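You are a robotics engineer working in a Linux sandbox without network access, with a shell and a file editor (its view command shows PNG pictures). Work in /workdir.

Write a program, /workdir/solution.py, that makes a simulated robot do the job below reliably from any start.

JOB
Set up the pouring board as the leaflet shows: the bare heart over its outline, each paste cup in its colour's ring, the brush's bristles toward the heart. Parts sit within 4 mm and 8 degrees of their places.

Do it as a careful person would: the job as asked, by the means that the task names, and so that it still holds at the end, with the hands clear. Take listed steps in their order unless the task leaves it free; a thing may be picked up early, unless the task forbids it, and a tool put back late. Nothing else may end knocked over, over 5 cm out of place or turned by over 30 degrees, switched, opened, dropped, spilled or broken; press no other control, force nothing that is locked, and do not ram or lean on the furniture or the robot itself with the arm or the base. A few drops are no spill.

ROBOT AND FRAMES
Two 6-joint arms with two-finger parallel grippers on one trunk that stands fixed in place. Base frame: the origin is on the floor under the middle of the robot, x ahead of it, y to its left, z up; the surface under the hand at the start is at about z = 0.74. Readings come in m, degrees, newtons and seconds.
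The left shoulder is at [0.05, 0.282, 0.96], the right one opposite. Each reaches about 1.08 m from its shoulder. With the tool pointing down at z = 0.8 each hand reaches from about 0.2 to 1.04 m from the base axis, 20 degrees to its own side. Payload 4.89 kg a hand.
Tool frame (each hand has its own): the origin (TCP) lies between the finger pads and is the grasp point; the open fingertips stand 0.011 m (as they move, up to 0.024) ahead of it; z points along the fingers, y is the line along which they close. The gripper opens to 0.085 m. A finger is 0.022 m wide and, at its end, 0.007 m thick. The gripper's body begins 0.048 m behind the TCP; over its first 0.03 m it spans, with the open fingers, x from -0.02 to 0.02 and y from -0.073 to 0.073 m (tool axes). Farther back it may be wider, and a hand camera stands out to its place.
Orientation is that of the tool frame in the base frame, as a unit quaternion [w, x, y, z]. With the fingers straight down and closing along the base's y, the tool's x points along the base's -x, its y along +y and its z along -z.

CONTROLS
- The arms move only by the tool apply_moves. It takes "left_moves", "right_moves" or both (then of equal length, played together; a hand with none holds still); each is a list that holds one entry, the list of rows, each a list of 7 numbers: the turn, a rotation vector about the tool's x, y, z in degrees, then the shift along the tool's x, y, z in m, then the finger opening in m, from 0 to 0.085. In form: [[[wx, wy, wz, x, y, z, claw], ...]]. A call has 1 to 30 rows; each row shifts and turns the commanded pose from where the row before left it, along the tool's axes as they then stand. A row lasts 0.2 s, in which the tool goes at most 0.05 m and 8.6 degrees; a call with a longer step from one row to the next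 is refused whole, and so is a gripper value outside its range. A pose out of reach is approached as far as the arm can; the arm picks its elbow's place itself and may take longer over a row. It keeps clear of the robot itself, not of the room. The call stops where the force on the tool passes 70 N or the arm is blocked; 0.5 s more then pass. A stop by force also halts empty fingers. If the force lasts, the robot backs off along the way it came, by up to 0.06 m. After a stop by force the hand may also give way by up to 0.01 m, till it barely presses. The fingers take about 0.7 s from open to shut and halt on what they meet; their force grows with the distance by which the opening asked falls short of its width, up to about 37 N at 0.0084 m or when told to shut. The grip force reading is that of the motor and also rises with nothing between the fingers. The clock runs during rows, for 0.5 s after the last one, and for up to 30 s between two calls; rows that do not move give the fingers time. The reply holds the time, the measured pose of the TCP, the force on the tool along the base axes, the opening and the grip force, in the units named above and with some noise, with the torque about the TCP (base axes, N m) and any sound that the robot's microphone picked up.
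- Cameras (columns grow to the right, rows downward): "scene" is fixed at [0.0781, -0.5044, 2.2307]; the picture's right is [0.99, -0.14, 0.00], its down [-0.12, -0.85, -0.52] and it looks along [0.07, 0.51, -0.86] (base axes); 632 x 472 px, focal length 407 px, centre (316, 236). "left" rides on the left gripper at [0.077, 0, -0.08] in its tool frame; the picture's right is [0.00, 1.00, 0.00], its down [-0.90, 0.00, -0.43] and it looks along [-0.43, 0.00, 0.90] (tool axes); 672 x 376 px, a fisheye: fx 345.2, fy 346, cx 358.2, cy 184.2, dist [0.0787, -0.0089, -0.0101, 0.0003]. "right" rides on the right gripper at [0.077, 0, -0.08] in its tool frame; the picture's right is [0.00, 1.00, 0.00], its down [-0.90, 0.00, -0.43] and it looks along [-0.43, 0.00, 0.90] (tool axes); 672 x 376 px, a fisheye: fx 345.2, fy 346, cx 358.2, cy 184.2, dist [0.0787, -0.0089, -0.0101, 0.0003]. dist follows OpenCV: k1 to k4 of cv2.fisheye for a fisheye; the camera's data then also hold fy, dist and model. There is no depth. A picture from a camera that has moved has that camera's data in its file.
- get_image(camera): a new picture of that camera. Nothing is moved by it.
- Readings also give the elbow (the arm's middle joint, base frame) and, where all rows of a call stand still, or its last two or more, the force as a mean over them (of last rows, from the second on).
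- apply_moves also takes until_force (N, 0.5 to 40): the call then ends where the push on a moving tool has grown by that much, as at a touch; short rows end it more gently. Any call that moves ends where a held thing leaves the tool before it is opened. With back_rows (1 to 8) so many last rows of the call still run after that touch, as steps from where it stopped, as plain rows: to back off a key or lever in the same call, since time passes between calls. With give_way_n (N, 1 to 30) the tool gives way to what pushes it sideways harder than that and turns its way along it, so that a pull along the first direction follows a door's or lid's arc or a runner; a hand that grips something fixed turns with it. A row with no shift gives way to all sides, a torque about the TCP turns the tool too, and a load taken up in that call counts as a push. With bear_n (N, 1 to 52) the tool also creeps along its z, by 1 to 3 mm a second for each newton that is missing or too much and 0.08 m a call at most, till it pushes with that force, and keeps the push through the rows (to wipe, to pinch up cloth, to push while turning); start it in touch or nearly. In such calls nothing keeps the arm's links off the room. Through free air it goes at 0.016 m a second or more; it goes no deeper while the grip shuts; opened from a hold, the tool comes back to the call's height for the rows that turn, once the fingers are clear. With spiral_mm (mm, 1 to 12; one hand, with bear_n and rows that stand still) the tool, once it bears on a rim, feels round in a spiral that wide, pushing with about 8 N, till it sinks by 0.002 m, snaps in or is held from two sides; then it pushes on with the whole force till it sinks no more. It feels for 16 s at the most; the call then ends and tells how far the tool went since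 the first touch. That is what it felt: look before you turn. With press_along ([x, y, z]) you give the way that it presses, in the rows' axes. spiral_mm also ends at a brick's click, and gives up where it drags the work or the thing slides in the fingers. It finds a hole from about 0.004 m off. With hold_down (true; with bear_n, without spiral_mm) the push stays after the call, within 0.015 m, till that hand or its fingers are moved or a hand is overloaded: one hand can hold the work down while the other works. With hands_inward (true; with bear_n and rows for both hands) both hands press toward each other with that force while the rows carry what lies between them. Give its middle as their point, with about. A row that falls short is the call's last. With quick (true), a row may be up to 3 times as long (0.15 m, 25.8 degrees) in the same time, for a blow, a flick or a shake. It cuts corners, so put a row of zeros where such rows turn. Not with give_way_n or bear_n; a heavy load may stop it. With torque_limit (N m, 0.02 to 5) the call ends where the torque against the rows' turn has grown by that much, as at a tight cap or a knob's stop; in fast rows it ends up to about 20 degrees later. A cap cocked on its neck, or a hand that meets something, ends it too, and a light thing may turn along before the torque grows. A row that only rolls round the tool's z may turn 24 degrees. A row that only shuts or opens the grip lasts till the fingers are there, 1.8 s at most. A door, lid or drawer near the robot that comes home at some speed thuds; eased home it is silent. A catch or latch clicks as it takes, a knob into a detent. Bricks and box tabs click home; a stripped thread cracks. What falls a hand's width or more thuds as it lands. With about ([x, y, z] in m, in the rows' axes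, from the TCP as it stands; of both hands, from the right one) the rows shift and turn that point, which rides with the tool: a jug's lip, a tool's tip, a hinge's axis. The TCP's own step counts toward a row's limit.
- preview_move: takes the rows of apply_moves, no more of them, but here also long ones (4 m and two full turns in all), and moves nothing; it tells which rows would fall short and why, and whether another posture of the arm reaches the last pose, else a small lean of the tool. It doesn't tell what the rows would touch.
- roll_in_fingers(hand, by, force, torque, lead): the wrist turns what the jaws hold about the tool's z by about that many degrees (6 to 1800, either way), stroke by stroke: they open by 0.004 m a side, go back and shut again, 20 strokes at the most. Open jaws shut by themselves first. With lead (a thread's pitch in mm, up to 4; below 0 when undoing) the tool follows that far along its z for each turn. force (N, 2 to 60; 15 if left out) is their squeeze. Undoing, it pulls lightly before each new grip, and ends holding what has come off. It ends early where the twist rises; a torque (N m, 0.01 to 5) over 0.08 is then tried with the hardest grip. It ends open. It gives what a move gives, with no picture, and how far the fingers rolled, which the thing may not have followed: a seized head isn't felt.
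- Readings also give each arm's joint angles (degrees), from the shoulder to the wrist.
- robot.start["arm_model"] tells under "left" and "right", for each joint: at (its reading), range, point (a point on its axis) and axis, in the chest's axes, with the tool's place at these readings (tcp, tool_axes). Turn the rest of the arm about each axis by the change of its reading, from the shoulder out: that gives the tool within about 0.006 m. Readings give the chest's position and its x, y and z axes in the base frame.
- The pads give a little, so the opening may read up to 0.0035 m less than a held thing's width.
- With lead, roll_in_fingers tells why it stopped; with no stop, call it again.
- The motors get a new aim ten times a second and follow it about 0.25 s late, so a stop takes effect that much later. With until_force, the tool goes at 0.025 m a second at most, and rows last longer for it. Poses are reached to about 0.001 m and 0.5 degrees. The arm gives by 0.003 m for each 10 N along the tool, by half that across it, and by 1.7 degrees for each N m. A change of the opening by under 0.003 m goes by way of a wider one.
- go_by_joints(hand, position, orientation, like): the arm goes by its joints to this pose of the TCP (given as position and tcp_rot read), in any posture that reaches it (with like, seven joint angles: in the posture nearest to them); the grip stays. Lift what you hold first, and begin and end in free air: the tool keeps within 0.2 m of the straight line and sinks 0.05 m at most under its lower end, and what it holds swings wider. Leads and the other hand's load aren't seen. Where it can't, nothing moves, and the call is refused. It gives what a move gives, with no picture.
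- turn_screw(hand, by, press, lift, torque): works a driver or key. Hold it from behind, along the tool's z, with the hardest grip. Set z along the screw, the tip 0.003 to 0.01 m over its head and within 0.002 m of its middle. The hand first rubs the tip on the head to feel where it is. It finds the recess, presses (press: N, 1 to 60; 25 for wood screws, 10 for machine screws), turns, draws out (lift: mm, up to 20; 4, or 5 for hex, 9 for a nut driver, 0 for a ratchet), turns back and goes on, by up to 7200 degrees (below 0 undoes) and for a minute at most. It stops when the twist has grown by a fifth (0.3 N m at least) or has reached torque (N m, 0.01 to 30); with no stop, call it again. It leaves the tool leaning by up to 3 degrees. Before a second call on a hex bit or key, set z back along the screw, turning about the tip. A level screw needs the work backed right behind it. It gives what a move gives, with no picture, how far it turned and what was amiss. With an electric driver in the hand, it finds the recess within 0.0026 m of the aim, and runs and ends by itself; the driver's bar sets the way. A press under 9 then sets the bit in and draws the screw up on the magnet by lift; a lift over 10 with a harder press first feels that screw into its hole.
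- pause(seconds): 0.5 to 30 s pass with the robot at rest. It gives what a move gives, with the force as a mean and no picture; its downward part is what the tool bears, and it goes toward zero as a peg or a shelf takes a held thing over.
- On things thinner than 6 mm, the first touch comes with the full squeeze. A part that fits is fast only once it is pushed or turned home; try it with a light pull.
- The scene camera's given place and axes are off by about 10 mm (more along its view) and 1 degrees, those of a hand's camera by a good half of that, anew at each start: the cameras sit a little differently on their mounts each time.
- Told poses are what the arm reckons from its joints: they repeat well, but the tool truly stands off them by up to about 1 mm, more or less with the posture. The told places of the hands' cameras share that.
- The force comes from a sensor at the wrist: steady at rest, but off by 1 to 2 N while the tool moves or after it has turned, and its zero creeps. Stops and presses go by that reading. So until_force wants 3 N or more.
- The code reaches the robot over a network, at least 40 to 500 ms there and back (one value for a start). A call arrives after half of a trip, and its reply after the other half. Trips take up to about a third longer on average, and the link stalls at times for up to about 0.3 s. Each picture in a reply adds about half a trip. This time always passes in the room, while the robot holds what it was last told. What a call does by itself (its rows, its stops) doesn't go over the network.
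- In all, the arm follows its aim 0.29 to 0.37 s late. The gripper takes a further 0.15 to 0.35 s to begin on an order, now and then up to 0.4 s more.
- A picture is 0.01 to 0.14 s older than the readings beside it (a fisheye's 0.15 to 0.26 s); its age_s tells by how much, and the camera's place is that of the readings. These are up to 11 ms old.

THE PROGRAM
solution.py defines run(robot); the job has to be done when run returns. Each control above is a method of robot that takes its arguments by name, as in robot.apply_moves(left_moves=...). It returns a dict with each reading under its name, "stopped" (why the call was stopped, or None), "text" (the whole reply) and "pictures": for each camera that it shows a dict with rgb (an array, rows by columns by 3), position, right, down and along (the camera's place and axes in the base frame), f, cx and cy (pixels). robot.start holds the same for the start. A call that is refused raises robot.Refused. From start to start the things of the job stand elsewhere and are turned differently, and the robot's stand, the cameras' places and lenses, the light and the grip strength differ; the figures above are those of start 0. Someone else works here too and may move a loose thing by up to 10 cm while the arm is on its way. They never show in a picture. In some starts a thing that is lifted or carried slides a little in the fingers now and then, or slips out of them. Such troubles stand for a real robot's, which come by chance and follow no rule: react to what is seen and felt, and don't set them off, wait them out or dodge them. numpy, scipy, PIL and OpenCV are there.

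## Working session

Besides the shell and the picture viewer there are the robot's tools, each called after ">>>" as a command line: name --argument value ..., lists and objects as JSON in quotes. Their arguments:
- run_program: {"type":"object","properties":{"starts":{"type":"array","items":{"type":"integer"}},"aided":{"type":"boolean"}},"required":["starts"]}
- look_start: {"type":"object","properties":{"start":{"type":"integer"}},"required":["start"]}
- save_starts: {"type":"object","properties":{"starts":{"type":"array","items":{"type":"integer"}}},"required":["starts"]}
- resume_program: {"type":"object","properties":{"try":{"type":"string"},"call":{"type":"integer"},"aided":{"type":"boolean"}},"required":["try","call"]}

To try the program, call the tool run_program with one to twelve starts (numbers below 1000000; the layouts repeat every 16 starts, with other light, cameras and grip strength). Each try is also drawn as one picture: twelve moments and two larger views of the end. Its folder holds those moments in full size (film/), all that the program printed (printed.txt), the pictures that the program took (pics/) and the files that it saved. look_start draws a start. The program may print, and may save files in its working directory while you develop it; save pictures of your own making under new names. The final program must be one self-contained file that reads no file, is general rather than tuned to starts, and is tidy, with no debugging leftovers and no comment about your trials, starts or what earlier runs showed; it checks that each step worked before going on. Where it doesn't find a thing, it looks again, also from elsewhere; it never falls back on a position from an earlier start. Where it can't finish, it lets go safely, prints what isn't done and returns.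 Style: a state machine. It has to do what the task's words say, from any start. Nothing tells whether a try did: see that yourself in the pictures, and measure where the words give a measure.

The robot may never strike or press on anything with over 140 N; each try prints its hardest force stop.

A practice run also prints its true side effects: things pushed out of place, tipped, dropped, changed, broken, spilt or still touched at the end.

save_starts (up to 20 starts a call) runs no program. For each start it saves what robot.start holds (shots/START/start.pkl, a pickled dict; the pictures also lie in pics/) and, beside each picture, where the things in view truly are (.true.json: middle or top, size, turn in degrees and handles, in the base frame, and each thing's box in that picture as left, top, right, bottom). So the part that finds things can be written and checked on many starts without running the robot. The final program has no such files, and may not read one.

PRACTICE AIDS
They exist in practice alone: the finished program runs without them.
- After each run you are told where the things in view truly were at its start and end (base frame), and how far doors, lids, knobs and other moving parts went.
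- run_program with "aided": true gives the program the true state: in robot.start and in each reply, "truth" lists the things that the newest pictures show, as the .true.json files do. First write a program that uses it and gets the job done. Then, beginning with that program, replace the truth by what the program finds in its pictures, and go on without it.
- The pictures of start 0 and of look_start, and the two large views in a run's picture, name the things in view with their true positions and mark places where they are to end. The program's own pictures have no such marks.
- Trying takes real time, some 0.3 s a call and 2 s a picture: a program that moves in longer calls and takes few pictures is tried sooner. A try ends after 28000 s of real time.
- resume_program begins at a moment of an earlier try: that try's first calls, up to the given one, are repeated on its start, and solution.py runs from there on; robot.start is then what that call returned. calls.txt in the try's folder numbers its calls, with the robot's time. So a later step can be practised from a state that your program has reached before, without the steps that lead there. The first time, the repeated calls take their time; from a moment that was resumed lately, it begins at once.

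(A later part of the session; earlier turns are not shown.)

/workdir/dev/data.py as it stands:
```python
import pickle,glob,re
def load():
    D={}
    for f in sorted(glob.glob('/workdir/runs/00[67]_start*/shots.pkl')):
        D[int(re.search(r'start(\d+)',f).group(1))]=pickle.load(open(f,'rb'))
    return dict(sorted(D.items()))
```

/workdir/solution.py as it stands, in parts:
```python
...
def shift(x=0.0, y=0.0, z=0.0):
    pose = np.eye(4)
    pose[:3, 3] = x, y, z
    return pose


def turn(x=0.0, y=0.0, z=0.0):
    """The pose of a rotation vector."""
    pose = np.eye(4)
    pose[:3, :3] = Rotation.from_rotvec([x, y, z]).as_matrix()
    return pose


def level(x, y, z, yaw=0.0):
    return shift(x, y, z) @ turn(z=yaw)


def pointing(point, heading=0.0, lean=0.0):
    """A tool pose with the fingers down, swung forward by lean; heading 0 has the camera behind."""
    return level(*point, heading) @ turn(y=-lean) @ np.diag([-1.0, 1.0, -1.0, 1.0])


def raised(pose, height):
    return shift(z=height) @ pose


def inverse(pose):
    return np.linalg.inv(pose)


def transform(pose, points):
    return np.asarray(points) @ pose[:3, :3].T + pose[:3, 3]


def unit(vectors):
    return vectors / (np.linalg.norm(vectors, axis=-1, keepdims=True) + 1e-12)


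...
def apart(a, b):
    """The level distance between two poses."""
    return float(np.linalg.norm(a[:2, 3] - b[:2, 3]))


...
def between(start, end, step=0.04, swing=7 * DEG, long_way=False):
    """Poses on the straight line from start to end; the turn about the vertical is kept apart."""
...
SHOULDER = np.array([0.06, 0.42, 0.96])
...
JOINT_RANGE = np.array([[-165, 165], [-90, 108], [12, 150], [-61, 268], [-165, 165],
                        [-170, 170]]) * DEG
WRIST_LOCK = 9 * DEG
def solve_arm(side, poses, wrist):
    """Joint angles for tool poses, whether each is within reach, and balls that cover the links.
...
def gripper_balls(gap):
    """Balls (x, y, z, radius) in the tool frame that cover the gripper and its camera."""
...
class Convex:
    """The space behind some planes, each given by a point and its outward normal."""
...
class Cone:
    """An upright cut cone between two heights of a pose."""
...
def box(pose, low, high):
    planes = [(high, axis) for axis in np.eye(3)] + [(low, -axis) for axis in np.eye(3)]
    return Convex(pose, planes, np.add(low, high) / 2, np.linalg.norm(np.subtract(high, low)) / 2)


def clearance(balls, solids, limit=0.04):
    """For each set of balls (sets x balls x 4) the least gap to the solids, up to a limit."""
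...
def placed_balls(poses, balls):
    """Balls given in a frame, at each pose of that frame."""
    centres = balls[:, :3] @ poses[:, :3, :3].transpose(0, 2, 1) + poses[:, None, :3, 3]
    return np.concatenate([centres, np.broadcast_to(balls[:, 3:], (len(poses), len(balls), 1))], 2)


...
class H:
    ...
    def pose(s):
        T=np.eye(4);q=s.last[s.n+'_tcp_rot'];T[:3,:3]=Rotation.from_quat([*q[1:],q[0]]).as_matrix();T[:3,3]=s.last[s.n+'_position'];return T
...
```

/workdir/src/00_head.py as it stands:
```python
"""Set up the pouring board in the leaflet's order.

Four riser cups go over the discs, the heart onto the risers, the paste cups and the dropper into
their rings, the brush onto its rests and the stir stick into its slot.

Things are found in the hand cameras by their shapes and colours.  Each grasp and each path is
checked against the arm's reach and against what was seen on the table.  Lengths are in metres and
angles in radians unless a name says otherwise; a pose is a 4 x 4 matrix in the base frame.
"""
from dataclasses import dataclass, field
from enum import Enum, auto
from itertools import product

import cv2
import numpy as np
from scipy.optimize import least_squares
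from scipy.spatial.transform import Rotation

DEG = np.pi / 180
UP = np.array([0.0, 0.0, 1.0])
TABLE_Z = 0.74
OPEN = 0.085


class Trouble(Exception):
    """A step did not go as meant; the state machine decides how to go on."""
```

View /workdir/v/a.png

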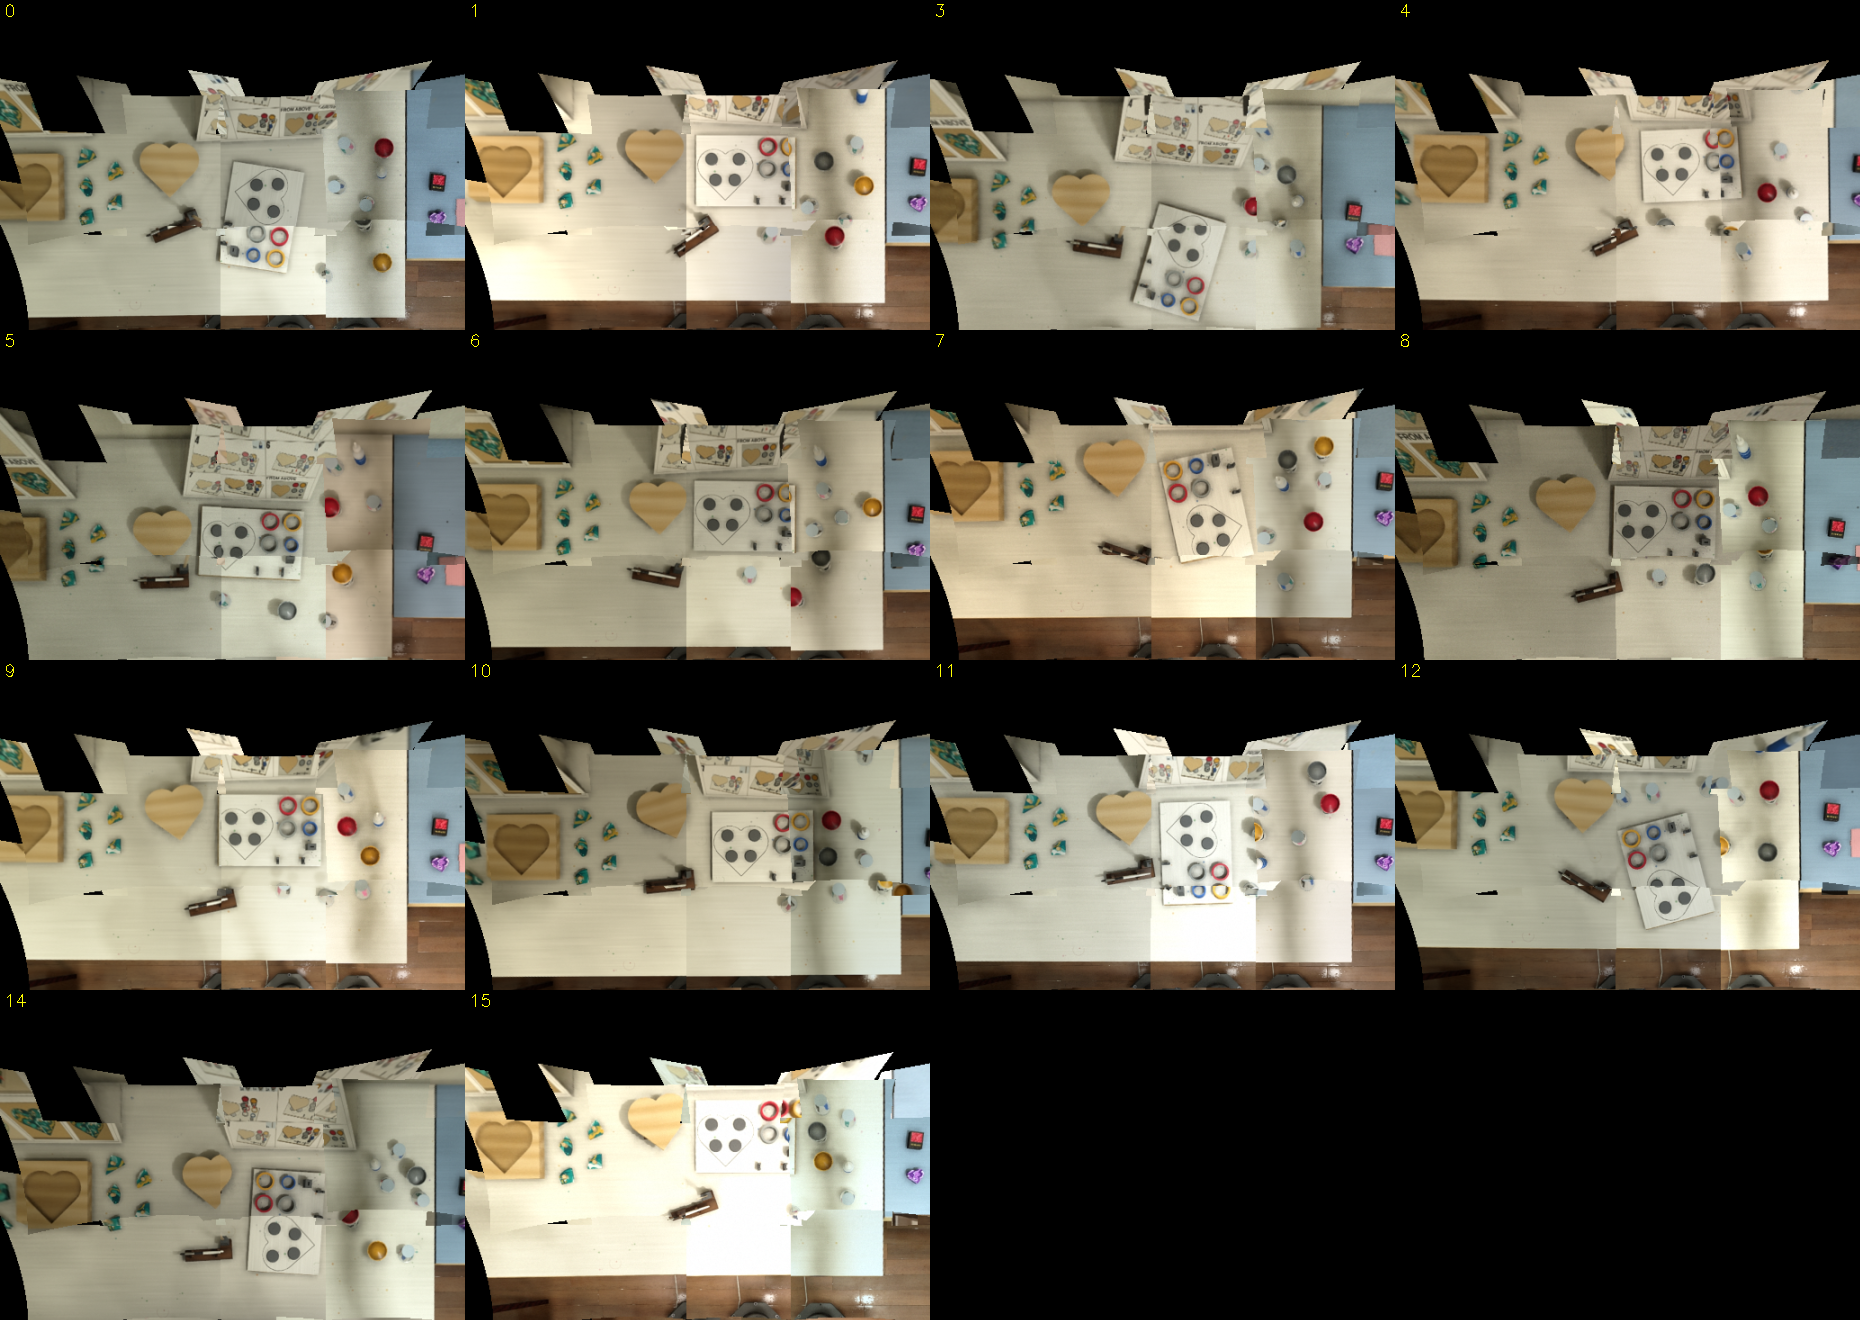

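```bash
cd /workdir && cat > src/40_things.py <<'E'


# ---------------------------------------------------------------------------------------------
# The things of the job
# ---------------------------------------------------------------------------------------------

BOARD_Z = 0.754
DISCS = [(-0.119, 0.037), (-0.031, 0.037), (-0.106, -0.030), (-0.044, -0.030)]
RINGS = {"silver": (0.062, 0.003), "gold": (0.132, 0.075), "red": (0.062, 0.075),
         "blue": (0.132, 0.003)}
HEART_PLACE, BRUSH_PLACE, STICK_PLACE = (-0.075, -0.0127), (0.070, -0.098), (0.132, -0.055)
LEANS = np.array([0, 15, -15, 30, -30, 42, -42, 54, -54]) * DEG


@dataclass
class Stance:
    """How the tool comes to a part: (pose, opening) steps from clear of it to just short of shut."""
    steps: list
    cost: float = 0.0
    wrist: int = 1

    @property
    def hover(self):
        return self.steps[0][0]

    @property
    def grasp(self):
        return self.steps[-1][0]


class Thing:
    """Something of known shape; its pose is None until it has been found."""

    def __init__(self, name):
        self.name, self.pose = name, None


class Board(Thing):
    """The frame lies in the middle of the top face."""

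    def solids(self):
        x, y = STICK_PLACE
        solids = [box(self.pose, (-0.17, -0.115, -0.014), (0.17, 0.115, 0)),
                  box(self.pose, (x - 0.013, y - 0.01, 0), (x + 0.013, y + 0.01, 0.028))]
        solids += [box(self.pose, (x - 0.004, -0.109, 0), (x + 0.004, -0.087, 0.02)) for x in (0.03, 0.11)]
        solids += [Cone(self.pose, *RINGS[colour], (0, 0.012), [0.022 if colour == "blue" else 0.028] * 2)
                   for colour in RINGS]
        return solids


class Holder(Thing):
    """The stand on which brush and stick come; the frame lies on the table."""
    BRUSH, STICK = shift(-0.02, -0.013, 0.028), shift(0.062, 0.019, 0.012)

    def solids(self):
        return [box(self.pose, (-0.08, -0.032, 0), (0.08, 0.004, 0.012)),
                box(self.pose, (0.044, 0.004, 0), (0.08, 0.032, 0.04)),
                *(box(self.pose, (x - 0.004, -0.024, 0), (x + 0.004, -0.002, 0.032)) for x in (-0.06, 0.02))]


class Rest(Thing):
    """The block on which the heart comes; the frame lies on the table."""

    def solids(self):
        return [box(self.pose, (-0.045, -0.04, 0), (0.045, 0.04, 0.032))]


class Leaflet(Thing):
    """The frame lies in the middle of the foot line, with y toward the wall."""

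    def solids(self):
        face = (0, -0.265, 0.193)
        return [Convex(self.pose, [((0, -0.005, 0), face), ((0.215, 0, 0), (1, 0, 0)), ((0, 0, 0.27), UP)]),
                Convex(self.pose, [((0, -0.04, 0), face), ((-0.3, 0, 0), (1, 0, 0)), ((0, 0, 0.3), UP)]),
                Convex(self.pose, [((0, 0.2, 0), (0, -1, 0))])]


class Part(Thing):
    """A thing to be moved.  A grip is the tool's pose in the part's frame."""
    spins = (0.0,)
    wrists = (1,)
    lift = 0.03
    hover = 0.075

    def stances(self, pose, grip, opening):
        """The ways to hold the part by this grip where it stands at pose."""
        grasps = [pose @ turn(z=spin) @ grip for spin in self.spins]
        return [Stance([(grasp @ shift(z=-self.hover), opening), (grasp, opening)]) for grasp in grasps]


class Round(Part):
    """An upright turned shape of (height, radius) points; the frame lies in its foot."""
    spins = np.arange(0, 360, 15) * DEG

    def solids(self):
        return [Cone(self.pose, 0, 0, (low[0], high[0]), (low[1], high[1]))
                for low, high in zip(self.profile, self.profile[1:])]

    def balls(self):
        heights, radii = np.array(self.profile).T
        return np.array([(r * np.cos(a), r * np.sin(a), z, 0.006)
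                         for z in np.linspace(0.004, heights[-1] - 0.004, 5)
                         for r in [np.interp(z, heights, radii) - 0.005] for a in np.arange(8) * np.pi / 4])

    def grips(self):
        return [(pointing((0, 0, self.grip_height), 0, lean), abs(lean) * (1.0 if lean > 0 else 1.1))
                for lean in LEANS]


class Riser(Round):
    profile = [(0, 0.026), (0.04, 0.0195)]
    grip_height, width, wide, release = 0.038, 0.046, 0.075, 0.062


class PasteCup(Round):
    profile = [(0, 0.019), (0.057, 0.0275)]
    grip_height, width, wide, release = 0.052, 0.055, 0.08, 0.067


class Dropper(Round):
    profile = [(0, 0.0165), (0.055, 0.0165), (0.066, 0.0105), (0.078, 0.0105), (0.098, 0.003)]
    grip_height, width, wide, release = 0.054, 0.033, 0.06, 0.045


class Brush(Part):
    """The frame lies in the middle, with the bristles toward -x."""
    width, wide, release = 0.008, 0.035, 0.024

    def solids(self):
        return [box(self.pose, (-0.08, -0.004, -0.004), (0.08, 0.004, 0.004))]

    def balls(self):
        return np.array([(x, 0, 0, 0.006) for x in np.linspace(-0.076, 0.076, 17)])

    def grips(self):
        return [(pointing((0, 0, 0.0105 - 0.004 * abs(lean)), heading, lean), abs(lean))
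                for heading in (0, np.pi) for lean in LEANS[:7]]


class Stick(Part):
    """The frame lies in the lower end, with x across the flat side."""
    width, wide, release = 0.002, 0.03, 0.02
    spins = (0.0, np.pi)
    lift = 0.042
    hover = 0.06

    def solids(self):
        return [box(self.pose, (-0.007, -0.004, 0), (0.007, 0.004, 0.114))]

    def balls(self):
        return np.array([(0, 0, z, 0.006) for z in np.linspace(0.005, 0.109, 12)])

    def grips(self):
        return [(pointing((0, 0, 0.1), 0, lean), abs(lean)) for lean in LEANS[:7]]


def heart_outline(count=120):
    """Points on the heart's edge and their outward normals; the tip points along -y."""
    side, tip = 0.105, np.array([0, -0.082])
    along = (np.arange(count // 5) + 0.5) / (count // 5)
    arc = -np.pi / 4 + np.pi * (np.arange(3 * count // 10) + 0.5) / (3 * count // 10)
    normals = np.vstack([np.tile(unit(np.array([1.0, -1.0])), (len(along), 1)),
                         np.c_[np.cos(arc), np.sin(arc)]])
    points = np.vstack([tip + side * along[:, None] * unit(np.ones(2)),
                        tip + side * np.array([0.5, 1.5]) / np.sqrt(2) + side / 2 * normals[len(along):]])
    return tuple(np.pad(np.vstack([half, half[::-1] * [-1, 1]]), ((0, 0), (0, 1)))
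                 for half in (points, normals))


class Heart(Part):
    """The frame lies in the middle, with the tip toward -y.

    It is too wide for the jaws, so it is pinched by an edge.  The gripper fits over the table only
    with its fingers pitched down; the lower finger lifts the edge till the heart lies at that pitch.
    """
    width, wide, release = 0.007, 0.007, 0.007
    wrists = (1, -1)
    lift = 0.025
    LOBE, RADIUS, HALF = np.array([0.0371, 0.0294, 0]), 0.0525, 0.0035
    support = 0.05

    def solids(self):
        square = self.pose @ level(0, -0.082, 0, np.pi / 4)
        return [box(square, (0, 0, -self.HALF), (0.105, 0.105, self.HALF)),
                *(Cone(self.pose, side * self.LOBE[0], self.LOBE[1], (-self.HALF, self.HALF), [self.RADIUS] * 2)
                  for side in (-1, 1))]

    def balls(self):
        edge = heart_outline(40)[0]
        points = np.vstack([scale * edge[::skip] for scale, skip in ((0.96, 1), (0.7, 2), (0.4, 3))])
        return np.c_[points, np.full(len(points), 0.005)]

    def grips(self):
        spots = [(self.LOBE * [side, 1, 1] + self.RADIUS * np.array([np.cos(a), np.sin(a), 0]), a)
                 for side, angles in ((1, range(-45, 11, 11)), (-1, range(170, 226, 11)))
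                 for a in np.array(angles) * DEG]
        spots += [((0, -0.074, 0), a * DEG) for a in (250, 260, 270, 280, 290)]
        return [(pointing(spot, normal + np.pi, np.pi / 2) @ turn(z=roll) @ shift(z=-0.003), 0.0)
                for spot, normal in spots for roll in (np.pi / 2, -np.pi / 2)]

    def stances(self, pose, grip, opening):
        flat = pose @ grip
        frame = level(*flat[:3, 3], np.arctan2(flat[1, 2], flat[0, 2]))
        arm = transform(inverse(frame), pose[:3, 3])[0] + self.support
        stances = []
        for tilt, entry in np.array([(4, 6), (6, 12), (8, 18), (11, 24), (13, 30)]) * DEG:
            pinch = frame @ shift(arm, 0, -self.HALF) @ turn(y=tilt) @ shift(-arm, 0, self.HALF)
            gap = 0.024 + 0.026 * np.tan(entry)
            under = frame @ shift(z=0.008 * np.tan(entry)) @ turn(y=entry)
            outside = frame @ shift(x=-0.04) @ inverse(frame) @ under
            steps = [(outside, gap), (under, gap), (pinch, 0.016)]
            stances.append(Stance([(step @ inverse(frame) @ flat, gap) for step, gap in steps], 2 * entry))
        return stances
E
cat > src/60_plan.py <<'E'


# ---------------------------------------------------------------------------------------------
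# Planning
# ---------------------------------------------------------------------------------------------

NEAR_GAP, TRAVEL_GAP = 0.003, 0.02


def bulk(hand, poses, wrist, tool_balls):
    """Joint angles, reach and the balls of arm, gripper and load at each pose."""
    joints, reached, arm = solve_arm(hand.side, poses, wrist)
    return joints, reached, np.concatenate([arm, placed_balls(poses, tool_balls)], 1)


def load_balls(part, grip):
    return placed_balls(inverse(grip)[None], part.balls())[0]


def strain(joints):
    """How awkward joint angles are: near a limit, stretched out or near the wrist's lock."""
    room = np.minimum(joints - JOINT_RANGE[:, 0], JOINT_RANGE[:, 1] - joints).min(-1)
    room = np.minimum(room, abs(joints[..., 4]) - WRIST_LOCK)
    return np.maximum(0, 1 - room / (20 * DEG)) ** 2


def rate_stances(hand, part, pose, grip, opening, solids):
    """The stances at which this hand can take or leave the part, each with its cost and joints."""
    rated = []
    for wrist in part.wrists:
        stances = part.stances(pose, grip, opening)
        lifted = np.array([raised(stance.grasp, part.lift) for stance in stances])
        held = np.vstack([gripper_balls(part.width), load_balls(part, grip)])
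        joints, reached, balls = bulk(hand, lifted, wrist, held)
        for stance, angles, ok, held_balls in zip(stances, joints, reached, balls):
            if not ok:
                continue
            poses, gaps = zip(*spread(stance.steps))
            path, ok, arm = solve_arm(hand.side, np.array(poses), wrist)
            if not ok.all():
                continue
            tool = np.array([placed_balls(p[None], gripper_balls(g))[0] for p, g in zip(poses, gaps)])
            gap = min(clearance(np.concatenate([arm, tool], 1), solids).min(),
                      clearance(held_balls[None], solids)[0])
            if gap > NEAR_GAP:
                cost = stance.cost + strain(path).max() + 3 * max(0, 1 - gap / 0.014) ** 2
                rated.append(replace(stance, cost=cost + 0.3 * (wrist < 0), wrist=wrist, joints=angles))
    return sorted(rated, key=lambda stance: stance.cost)


def spread(steps, step=0.02):
    """The (pose, opening) steps with more of them in between."""
    dense = [steps[0]]
    for (start, was), (end, gap) in zip(steps, steps[1:]):
        poses = between(start, end, step)
        dense += zip(poses, np.linspace(was, gap, len(poses) + 1)[1:])
    return dense


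def transfers(hand, part, source, target, solids):
    """The (cost, grip, stance at source, stance at target) ways to move a part, cheapest first."""
    ways = []
    for grip, cost in part.grips():
        takes = rate_stances(hand, part, source, grip, part.wide, solids)
        leaves = rate_stances(hand, part, target, grip, part.release, solids) if takes else []
        ways += [(cost + take.cost + leave.cost + 0.08 * abs(take.joints - leave.joints).sum()
                  + 0.03 * abs(take.joints - hand.joints).sum(), grip, take, leave)
                 for take, leave in product(takes[:12], leaves[:12]) if take.wrist == leave.wrist]
    return sorted(ways, key=lambda way: way[0])


def route(hand, start, end, wrist, tool_balls, solids):
    """Legs of poses from start to end that keep clear of the solids, as low as may be; or None."""
    def gap_along(poses):
        joints, reached, balls = bulk(hand, poses, wrist, tool_balls)
        smooth = reached.all() and abs(np.diff(joints, axis=0)).max(initial=0) < 20 * DEG
        return clearance(balls, solids).min() if smooth else -np.inf

    def climbs(pose, height):
        """Poses at that height that can be reached from pose, straight up or drawn in."""
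        inward = np.append(unit(hand.shoulder[:2] - pose[:2, 3]), 0)
        wanted = min(gap_along(pose[None]), TRAVEL_GAP) - 0.004
        tops = [shift(*(pull * inward + (height - pose[2, 3]) * UP)) @ pose for pull in (0, 0.06, 0.15)]
        return [top for top in tops if gap_along(between(pose, top, 0.015)) > wanted]

    ends = np.array([start, end])
    wanted = min(clearance(bulk(hand, ends, wrist, tool_balls)[2], solids).min(), TRAVEL_GAP) - 0.002
    if apart(start, end) < 0.03 and gap_along(np.r_[ends[:1], between(start, end, 0.01, 3 * DEG)]) > wanted:
        return [(end, False)]
    for rise in (0, 0.015, 0.03, 0.05, 0.08, 0.12, 0.17, 0.24):
        height = max(start[2, 3], end[2, 3]) + rise
        for first, last, long_way in product(climbs(start, height), climbs(end, height), (False, True)):
            if gap_along(np.r_[[first], between(first, last, 0.02, 4 * DEG, long_way)]) > TRAVEL_GAP:
                return [(first, False), (last, long_way), (end, False)]
    return None
E
sed -i 's/from dataclasses import dataclass, field/from dataclasses import dataclass, replace/' src/00_head.py
sed -i 's/^    wrist: int = 1$/    wrist: int = 1\n    joints: np.ndarray = None/' src/40_things.py
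cat > dev/build.py <<'E'
import glob,sys,types
def text(extra=(),skip=()):
    t=''.join(open(f).read() for f in sorted(glob.glob('/workdir/src/*.py')) if not any(s in f for s in skip))
    return t+''.join('\n\n'+open(f).read() for f in extra)
def module(extra=(),skip=()):
    m=types.ModuleType('sol');sys.modules['sol']=m;open('/tmp/sol.py','w').write(text(extra,skip));exec(compile(text(extra,skip),'/tmp/sol.py','exec'),m.__dict__);return m
if __name__=='__main__':
    open('/workdir/solution.py','w').write(text(sys.argv[1:]))
E
cat > dev/plan0.py <<'E'
import build,time,sys
from data import *
globals().update(build.module().__dict__)
D=load()
class FH:
    def __init__(s,side): s.side=side;s.joints=np.radians([4,12,92,104,90,4]);s.shoulder=SHOULDER*[1,1 if side=='left' else -1,1]
def world(things):
    g=lambda n:[t for t in things if n in t['name']]
    def mk(cls,n,t,z):
        o=cls(n);o.pose=level(*t['centre'][:2],z,t['yaw']*DEG);return o
    board=mk(Board,'board',g('pouring board')[0],BOARD_Z);B=board.pose
    heart=mk(Heart,'heart',g('plywood')[0],0.7755);rest=mk(Rest,'rest',g('board rest')[0],0.74)
    holder=mk(Holder,'holder',g('brush holder')[0],0.74);lf=mk(Leaflet,'leaflet',g('leaflet')[0],0.74);lf.pose=lf.pose@shift(y=-0.0965)
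    brush=Brush('brush');brush.pose=holder.pose@Holder.BRUSH;stick=Stick('stick');stick.pose=holder.pose@Holder.STICK
    jobs=[(mk(Riser,'riser',t,0.74),B@shift(*d)) for t,d in zip(g('riser'),DISCS)]
    jobs+=[(heart,B@shift(*HEART_PLACE,0.0435))]
    jobs+=[(mk(PasteCup,c,g(c+' paste')[0],0.74),B@shift(*RINGS[c])) for c in('silver','gold','red')]
    jobs+=[(mk(Dropper,'dropper',g('dropper')[0],0.74),B@shift(*RINGS['blue'])),(brush,B@shift(*BRUSH_PLACE,0.016)),(stick,B@shift(*STICK_PLACE))]
    pz=min(t['centre'][1] for t in g('puzzle piece'))-0.03
    fixed=[Convex(np.eye(4),[((0,0,0.74),UP)]),Convex(np.eye(4),[((0,0,0.775),UP),((0,pz,0),(0,-1,0))])]
    return [board,rest,holder,lf],jobs,fixed
if __name__=='sol' or 1:
  for s,d in D.items():
    st,jobs,fixed=world(d['things']);t0=time.time();out=[]
    for part,goal in jobs:
        solids=fixed+[x for o in st+[p for p,_ in jobs if p is not part] for x in o.solids()]
        best=[]
        for h in (FH('left'),FH('right')):
            w=transfers(h,part,part.pose,goal,solids)
            for k,(c,grip,a,b) in enumerate(w[:10]):
                r=route(h,raised(a.grasp,part.lift),raised(b.grasp,part.lift),a.wrist,np.vstack([gripper_balls(part.width),load_balls(part,grip)]),solids)
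                if r: best.append((c,h.side,grip,a,b,k));break
        if not best: out.append(part.name[:3]+':NONE')
        else:
            c,side,grip,a,b,k=min(best,key=lambda x:x[0])
            if part.name=='heart': out.append(f"HEART:{side[0]}{c:.1f} w{a.wrist} n{np.degrees(np.arctan2(-grip[1,2],-grip[0,2])):.0f} p{np.degrees(np.arcsin(-a.hover[2,2])):.0f},{np.degrees(np.arcsin(-b.hover[2,2])):.0f} k{k}")
            else: out.append(f"{part.name[:3]}:{side[0]}{np.degrees(np.arcsin(-grip[2,0])):.0f}/{c:.1f}")
        part.pose=goal
    print(s,' '.join(out),f'{time.time()-t0:.0f}s')
E
cd dev && python plan0.py
```

```text
0 ris:l-0/0.2 ris:r-0/0.2 ris:l-0/0.2 ris:r-0/0.1 HEART:l5.9 w-1 n-45 p30,30 k0 sil:r-0/0.2 gol:r-0/0.2 red:r-0/0.3 dro:r-0/0.2 bru:NONE sti:l-0/0.3 12s
1 ris:l-0/0.2 ris:l-0/0.2 ris:r15/0.5 ris:l-0/0.2 HEART:l4.1 w-1 n-70 p30,30 k0 sil:r-0/0.2 gol:r-0/0.3 red:l-0/0.4 dro:r15/0.7 bru:NONE sti:l-0/0.3 10sTraceback (most recent call last):
  File "/workdir/dev/plan0.py", line 24, in <module>
    st,jobs,fixed=world(d['things']);t0=time.time();out=[]
                  ~~~~~^^^^^^^^^^^^^
  File "/workdir/dev/plan0.py", line 19, in world
    pz=min(t['centre'][1] for t in g('puzzle piece'))-0.03
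       ~~~^^^^^^^^^^^^^^^^^^^^^^^^^^^^^^^^^^^^^^^^^^^
ValueError: min() iterable argument is empty
```

```bash
cd /workdir/dev && sed -i "s/pz=min(t\['centre'\]\[1\] for t in g('puzzle piece'))-0.03/pz=heart.pose[1,3]+0.165/" plan0.py && sed -i "s/if __name__=='sol' or 1:/if 'plan0' in sys.argv[0]:/" plan0.py && sed -i 's/0.0105 - 0.004 \* abs(lean)/0.0135 - 0.003 * abs(lean)/' ../src/40_things.py && cat > h1.py <<'E'
from plan0 import *
h=Heart('h');table=[Convex(np.eye(4),[((0,0,0.74),UP)])]
for z in (0.7755,0.7975):
  h.pose=level(0.7,0.4,z,0)
  grip=h.grips()[16][0]
  for st in h.stances(h.pose,grip,0):
    o=[]
    for p,g in st.steps:
        b=placed_balls(p[None],gripper_balls(g));o.append((round(p[2,3]-0.74,4),round(clearance(b,table)[0],4),round(clearance(b,h.solids())[0],4)))
    print(np.degrees(st.cost/2).round(),round(st.steps[0][1],3),np.array(o).tolist())
E
python h1.py
```

```text
6.0 0.027 [[0.0363, -0.0224, 0.0206], [0.0363, -0.0224, 0.0085], [0.045, -0.0154, -0.0046]]
12.0 0.03 [[0.0372, -0.0136, 0.0192], [0.0372, -0.0136, 0.0084], [0.0497, -0.0083, -0.0088]]
18.0 0.032 [[0.0381, -0.0041, 0.0178], [0.0381, -0.0041, 0.0082], [0.0543, -0.0011, -0.0075]]
24.0 0.036 [[0.0391, 0.0022, 0.0163], [0.0391, 0.0022, 0.0081], [0.0613, 0.0098, -0.001]]
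30.0 0.039 [[0.0401, 0.0055, 0.0149], [0.0401, 0.0055, 0.0079], [0.0659, 0.017, 0.0032]]
6.0 0.027 [[0.0583, -0.0004, 0.0206], [0.0583, -0.0004, 0.0085], [0.067, 0.0066, -0.0046]]
12.0 0.03 [[0.0592, 0.0084, 0.0192], [0.0592, 0.0084, 0.0084], [0.0717, 0.0137, -0.0088]]
18.0 0.032 [[0.0601, 0.0179, 0.0178], [0.0601, 0.0179, 0.0082], [0.0763, 0.0209, -0.0075]]
24.0 0.036 [[0.0611, 0.0242, 0.0163], [0.0611, 0.0242, 0.0081], [0.0833, 0.0318, -0.001]]
30.0 0.039 [[0.0621, 0.0275, 0.0149], [0.0621, 0.0275, 0.0079], [0.0879, 0.039, 0.0032]]
```

```bash
cd /workdir/dev && python - <<'E'
import re
p='../src/40_things.py';t=open(p).read()
t=t.replace("[(4, 6), (6, 12), (8, 18), (11, 24), (13, 30)]","[(4, 9), (6, 13), (8, 18), (11, 26), (13, 32)]").replace("gap = 0.024 + 0.026 * np.tan(entry)","gap = 0.019 + 0.022 * np.tan(entry)")
open(p,'w').write(t)
E
python h1.py; python plan0.py
```

```text
9.0 0.022 [[0.0368, -0.0177, 0.0185], [0.0368, -0.0177, 0.0056], [0.045, -0.0154, -0.0046]]
13.0 0.024 [[0.0373, -0.0118, 0.0177], [0.0373, -0.0118, 0.0054], [0.0497, -0.0083, -0.0088]]
18.0 0.026 [[0.0381, -0.0041, 0.0166], [0.0381, -0.0041, 0.0051], [0.0543, -0.0011, -0.0075]]
26.0 0.03 [[0.0394, 0.0063, 0.0149], [0.0394, 0.0063, 0.0046], [0.0613, 0.0098, -0.001]]
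32.0 0.033 [[0.0405, 0.0084, 0.0136], [0.0405, 0.0084, 0.0043], [0.0659, 0.017, 0.0032]]
9.0 0.022 [[0.0588, 0.0043, 0.0185], [0.0588, 0.0043, 0.0056], [0.067, 0.0066, -0.0046]]
13.0 0.024 [[0.0593, 0.0102, 0.0177], [0.0593, 0.0102, 0.0054], [0.0717, 0.0137, -0.0088]]
18.0 0.026 [[0.0601, 0.0179, 0.0166], [0.0601, 0.0179, 0.0051], [0.0763, 0.0209, -0.0075]]
26.0 0.03 [[0.0614, 0.0283, 0.0149], [0.0614, 0.0283, 0.0046], [0.0833, 0.0318, -0.001]]
32.0 0.033 [[0.0625, 0.0304, 0.0136], [0.0625, 0.0304, 0.0043], [0.0879, 0.039, 0.0032]]
0 ris:l-0/0.2 ris:r-0/0.2 ris:l-0/0.2 ris:r-0/0.1 HEART:l5.8 w-1 n-45 p26,18 k0 sil:r-0/0.2 gol:r-0/0.2 red:r-0/0.3 dro:r-0/0.2 bru:l-0/2.5 sti:l-0/0.3 14s
1 ris:l-0/0.2 ris:l-0/0.2 ris:r15/0.5 ris:l-0/0.2 HEART:l3.4 w-1 n-70 p32,26 k0 sil:r-0/0.2 gol:r-0/0.3 red:l-0/0.4 dro:r15/0.7 bru:l-0/2.4 sti:l-0/0.3 11s
3 ris:l-0/0.2 ris:l-0/0.1 ris:r15/0.5 ris:r-0/0.2 hea:NONE sil:r-0/0.1 gol:r-0/0.1 red:r-0/0.3 dro:r-0/0.1 bru:l-0/2.9 sti:l-15/0.7 13s
4 ris:l15/0.5 ris:l-0/0.2 ris:r30/0.8 ris:r-0/0.2 hea:NONE sil:r-0/0.2 gol:r-0/0.4 red:l15/0.6 dro:r-0/0.2 bru:l-0/2.5 sti:l-0/0.3 10s
5 ris:l-0/0.3 ris:l-0/0.2 ris:r15/0.5 ris:r-0/0.2 hea:NONE sil:l-0/0.2 gol:l-0/0.1 red:r-0/0.3 dro:r-0/0.3 bru:l-0/2.4 sti:l-0/0.3 12s
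6 ris:l-0/0.2 ris:l15/0.5 ris:r15/0.4 ris:l-0/0.2 HEART:l4.7 w-1 n-100 p32,26 k0 sil:l-0/0.1 gol:r-0/0.2 red:l-0/0.4 dro:r15/0.4 bru:l-0/2.5 sti:l-0/0.3 12s
7 ris:l-0/0.2 ris:l-0/0.2 ris:r-42/1.5 ris:r-0/0.1 hea:NONE sil:r15/0.4 gol:r-42/1.3 red:l15/0.7 dro:l15/0.6 bru:l-0/2.8 sti:l15/0.6 8s
8 ris:l-0/0.2 ris:l-0/0.1 ris:l-0/0.2 ris:r-0/0.3 hea:NONE sil:l-0/0.2 gol:l-0/0.1 red:r-0/0.5 dro:r15/0.8 bru:l-0/2.6 sti:l-0/0.3 11s
9 ris:l-0/0.2 ris:l-0/0.1 ris:l-0/0.2 ris:r15/1.0 hea:NONE sil:r54/1.5 gol:l-0/0.1 red:l15/0.6 dro:r-0/0.1 bru:l-0/2.5 sti:r-0/0.3 9s
10 ris:l-0/0.1 ris:l-0/0.1 ris:r-0/0.3 ris:r15/0.8 hea:NONE sil:r-0/0.2 gol:r-0/0.3 red:r-0/0.3 dro:r-0/0.1 bru:l-0/2.5 sti:l-0/0.3 11s
11 ris:l-0/0.2 ris:l-0/0.2 ris:l15/0.5 ris:r15/0.4 hea:NONE sil:r15/0.4 gol:r-0/0.1 red:r-0/0.3 dro:r-0/0.1 bru:l-0/2.4 sti:l-0/0.3 11s
12 ris:l15/0.7 ris:r-0/0.3 ris:l-0/0.3 ris:l-0/0.3 hea:NONE sil:r-0/0.2 gol:l-0/0.2 red:r15/0.6 dro:r30/1.4 bru:l-0/2.7 sti:l-0/0.3 9s
14 ris:r-0/0.2 ris:r-0/0.1 ris:l-0/0.3 ris:r-0/0.1 HEART:l5.9 w1 n10 p32,32 k0 sil:r-0/0.1 gol:l-0/0.2 red:l-0/0.3 dro:r-0/0.1 bru:r-0/2.8 sti:r-0/0.3 12s
15 ris:l-0/0.2 ris:r30/0.8 ris:l-0/0.2 ris:r15/1.0 HEART:l4.4 w-1 n-70 p26,26 k0 sil:r15/0.4 gol:r15/0.5 red:NONE dro:r-0/0.3 bru:l-0/2.4 sti:l-0/0.3 7s
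```

```bash
cd /workdir/dev && cat > h2.py <<'E'
from plan0 import *
h=FH('left')
for s,d in D.items():
    st,jobs,fixed=world(d['things'])
    for p,g in jobs[:4]: p.pose=g
    part,goal=jobs[4]
    named=[('T',fixed[:1]),('P',fixed[1:])]+[({'board':'B','rest':'R','holder':'H','leaflet':'L','riser':'r','stick':'S','brush':'H'}.get(o.name,'c'),o.solids()) for o in st+[p for p,_ in jobs if p is not part]]
    grips=part.grips()
    for lab,pose in (('take',part.pose),('leav',goal)):
        row=[]
        for k in range(0,len(grips),2):
            best=(-99,'  x ')
            for grip,_ in grips[k:k+2]:
              for w in (1,-1):
                for sa in part.stances(pose,grip,0):
                    poses,gaps=zip(*spread(sa.steps));j,ok,arm=solve_arm('left',np.array(poses),w)
                    if not ok.all(): continue
                    b=np.concatenate([arm,np.array([placed_balls(p[None],gripper_balls(g))[0] for p,g in zip(poses,gaps)])],1)
                    c,n=min((clearance(b,so).min(),n) for n,so in named)
                    if c>best[0]: best=(c,f'{c*1000:3.0f}{n}')
            row.append(best[1])
        print(f'{s:2d}',lab,' '.join(row))
print('       ',' '.join(f"{np.degrees(np.arctan2(-g[1,2],-g[0,2])):4.0f}" for g,_ in grips[::2]))
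E
python h2.py
```

```text
 0 take   8R   6B   3B   x    3B   7B   x  -21P -21P -21P -18P -15P  -6H  -4H  -4H  -5S  -6H
 0 leav   4B   2B  -3B   4B   4B   4B   x    x    x    x    x    x   16B  16B  14B  10S  -5S
 1 take  -3B -18r -16S   x   -5r   x    x  -21P -21P -21P -18P -11P   8T   8T   8T   8T   8T
 1 leav   4B   x   -3B   4B   x    x    4R   4R   5R  16B  15r   7r  -5H  -2H   2S   9B  15S
 3 take  -4S   8T   8T   x    8T   8T -21P -21P -21P -21P -18P -10P -12H -12H  -6H  -6H  -6H
 3 leav   4B   x    x    x    x    x    x    x  -38L -36L -24L  -4L  16B  10S  -4S  -9S -27S
 4 take -16r -20r   x  -17r   x    x  -23P -22P -21P -19P -15P   1P   8T   5S  -7S -29S -38S
 4 leav -20c   x   -3B   x    x    x    2R   1R   4R  16B  15r   1S -21c -21c -13c   4c  16B
 5 take  -3B -20r -15r   x  -20r  -6B -21P -21P -21P -21P -18P -10P  -6H  -7H  -7H -10H -11H
 5 leav   4B   x    x    4B   4B   4B   1R   1R   1R  -5R -13S -30S  16B  16B  16B  16B  16B
 6 take  -3B -20r   x    x  -20r  -6B -21P -21P -21P -21P -18P -11P   1H   3H -10S -20S -37S
 6 leav   4B   x   -3B   4B   x    x    1R   1R   1R   4R  15r   0S  16B  16B  16B  16B  16B
 7 take   4B -13B   x    x    x    x    x    x  -21P -21P -18P  -6P   8H   8H   8T  -4S -28S
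 7 leav   x    x    x    x    x    x    8r  11r  14r  16B   x    x    x    x    x    x    x 
 8 take  -4r  -5r   x    x   -3B  -6L -22P -22P -21P -20P -17P  -2P   8T   8T   8T   8T  -2S
 8 leav   4B   x    x    4B   4B   x    4R   4R  10R  16B  15r   7r -15S -10S   1S  16B  16B
 9 take -13r -15r   x   -3B  -3B   x    x  -22P -21P -18P -15P   3P   8T   8T   8T   8T -11S
 9 leav   4B   x    x    4B   x    x    4R   4R  10R  16B  15r   7r -33S -15S -10S   3S  16B
10 take -50r   x    1B   x    x    x  -24P -21P -21P -18P  -4P   8R -11S -18S -38S -35S -20H
10 leav   4B   x   -3B   4B   x    x    8r  11r -17S -10S -37S -23S  16B  16B  16B  16B  16B
11 take  -6r -19r   x  -16r   x    x  -22P -22P -21P -20P -15P  -1P  -5H  -5H  -5H  -9H -10H
11 leav   4B   4B  -3B   4B   4B   4B   x    x    x    x    x    x    4R   4R   4R   4R  -6S
12 take  -9B  -9B -34B   x    8T   x    x    x  -21P -21P -18P -14P  -1H  -3H   5H  -6S -28S
12 leav   x    x    x    x    x    4B   8r  11r  14r   x    x    7r  16B  16B  16B   x    x 
14 take  -9B   x    x  -11B  -3B   4B -22P -21P -21P -21P -18P  -4P   1S  -7S -11S -34S -36S
14 leav   x    x    x    x    4B   4B   8r  11r  14r  16B   x    x   16B  16B  16B  16B   6c
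15 take -17r -22S   x  -19r   x    x    x  -22P -21P -19P -15P   1P   8T   8T   8T   8T   4S
15 leav  -4B   x    x    x    x    x    2R   1R   1R  14R  15r   7r -26S -14S  -6H  -3S  14S
         -45  -34  -23  -12   -1   10  170 -179 -168 -157 -146 -135 -110 -100  -90  -80  -70
```

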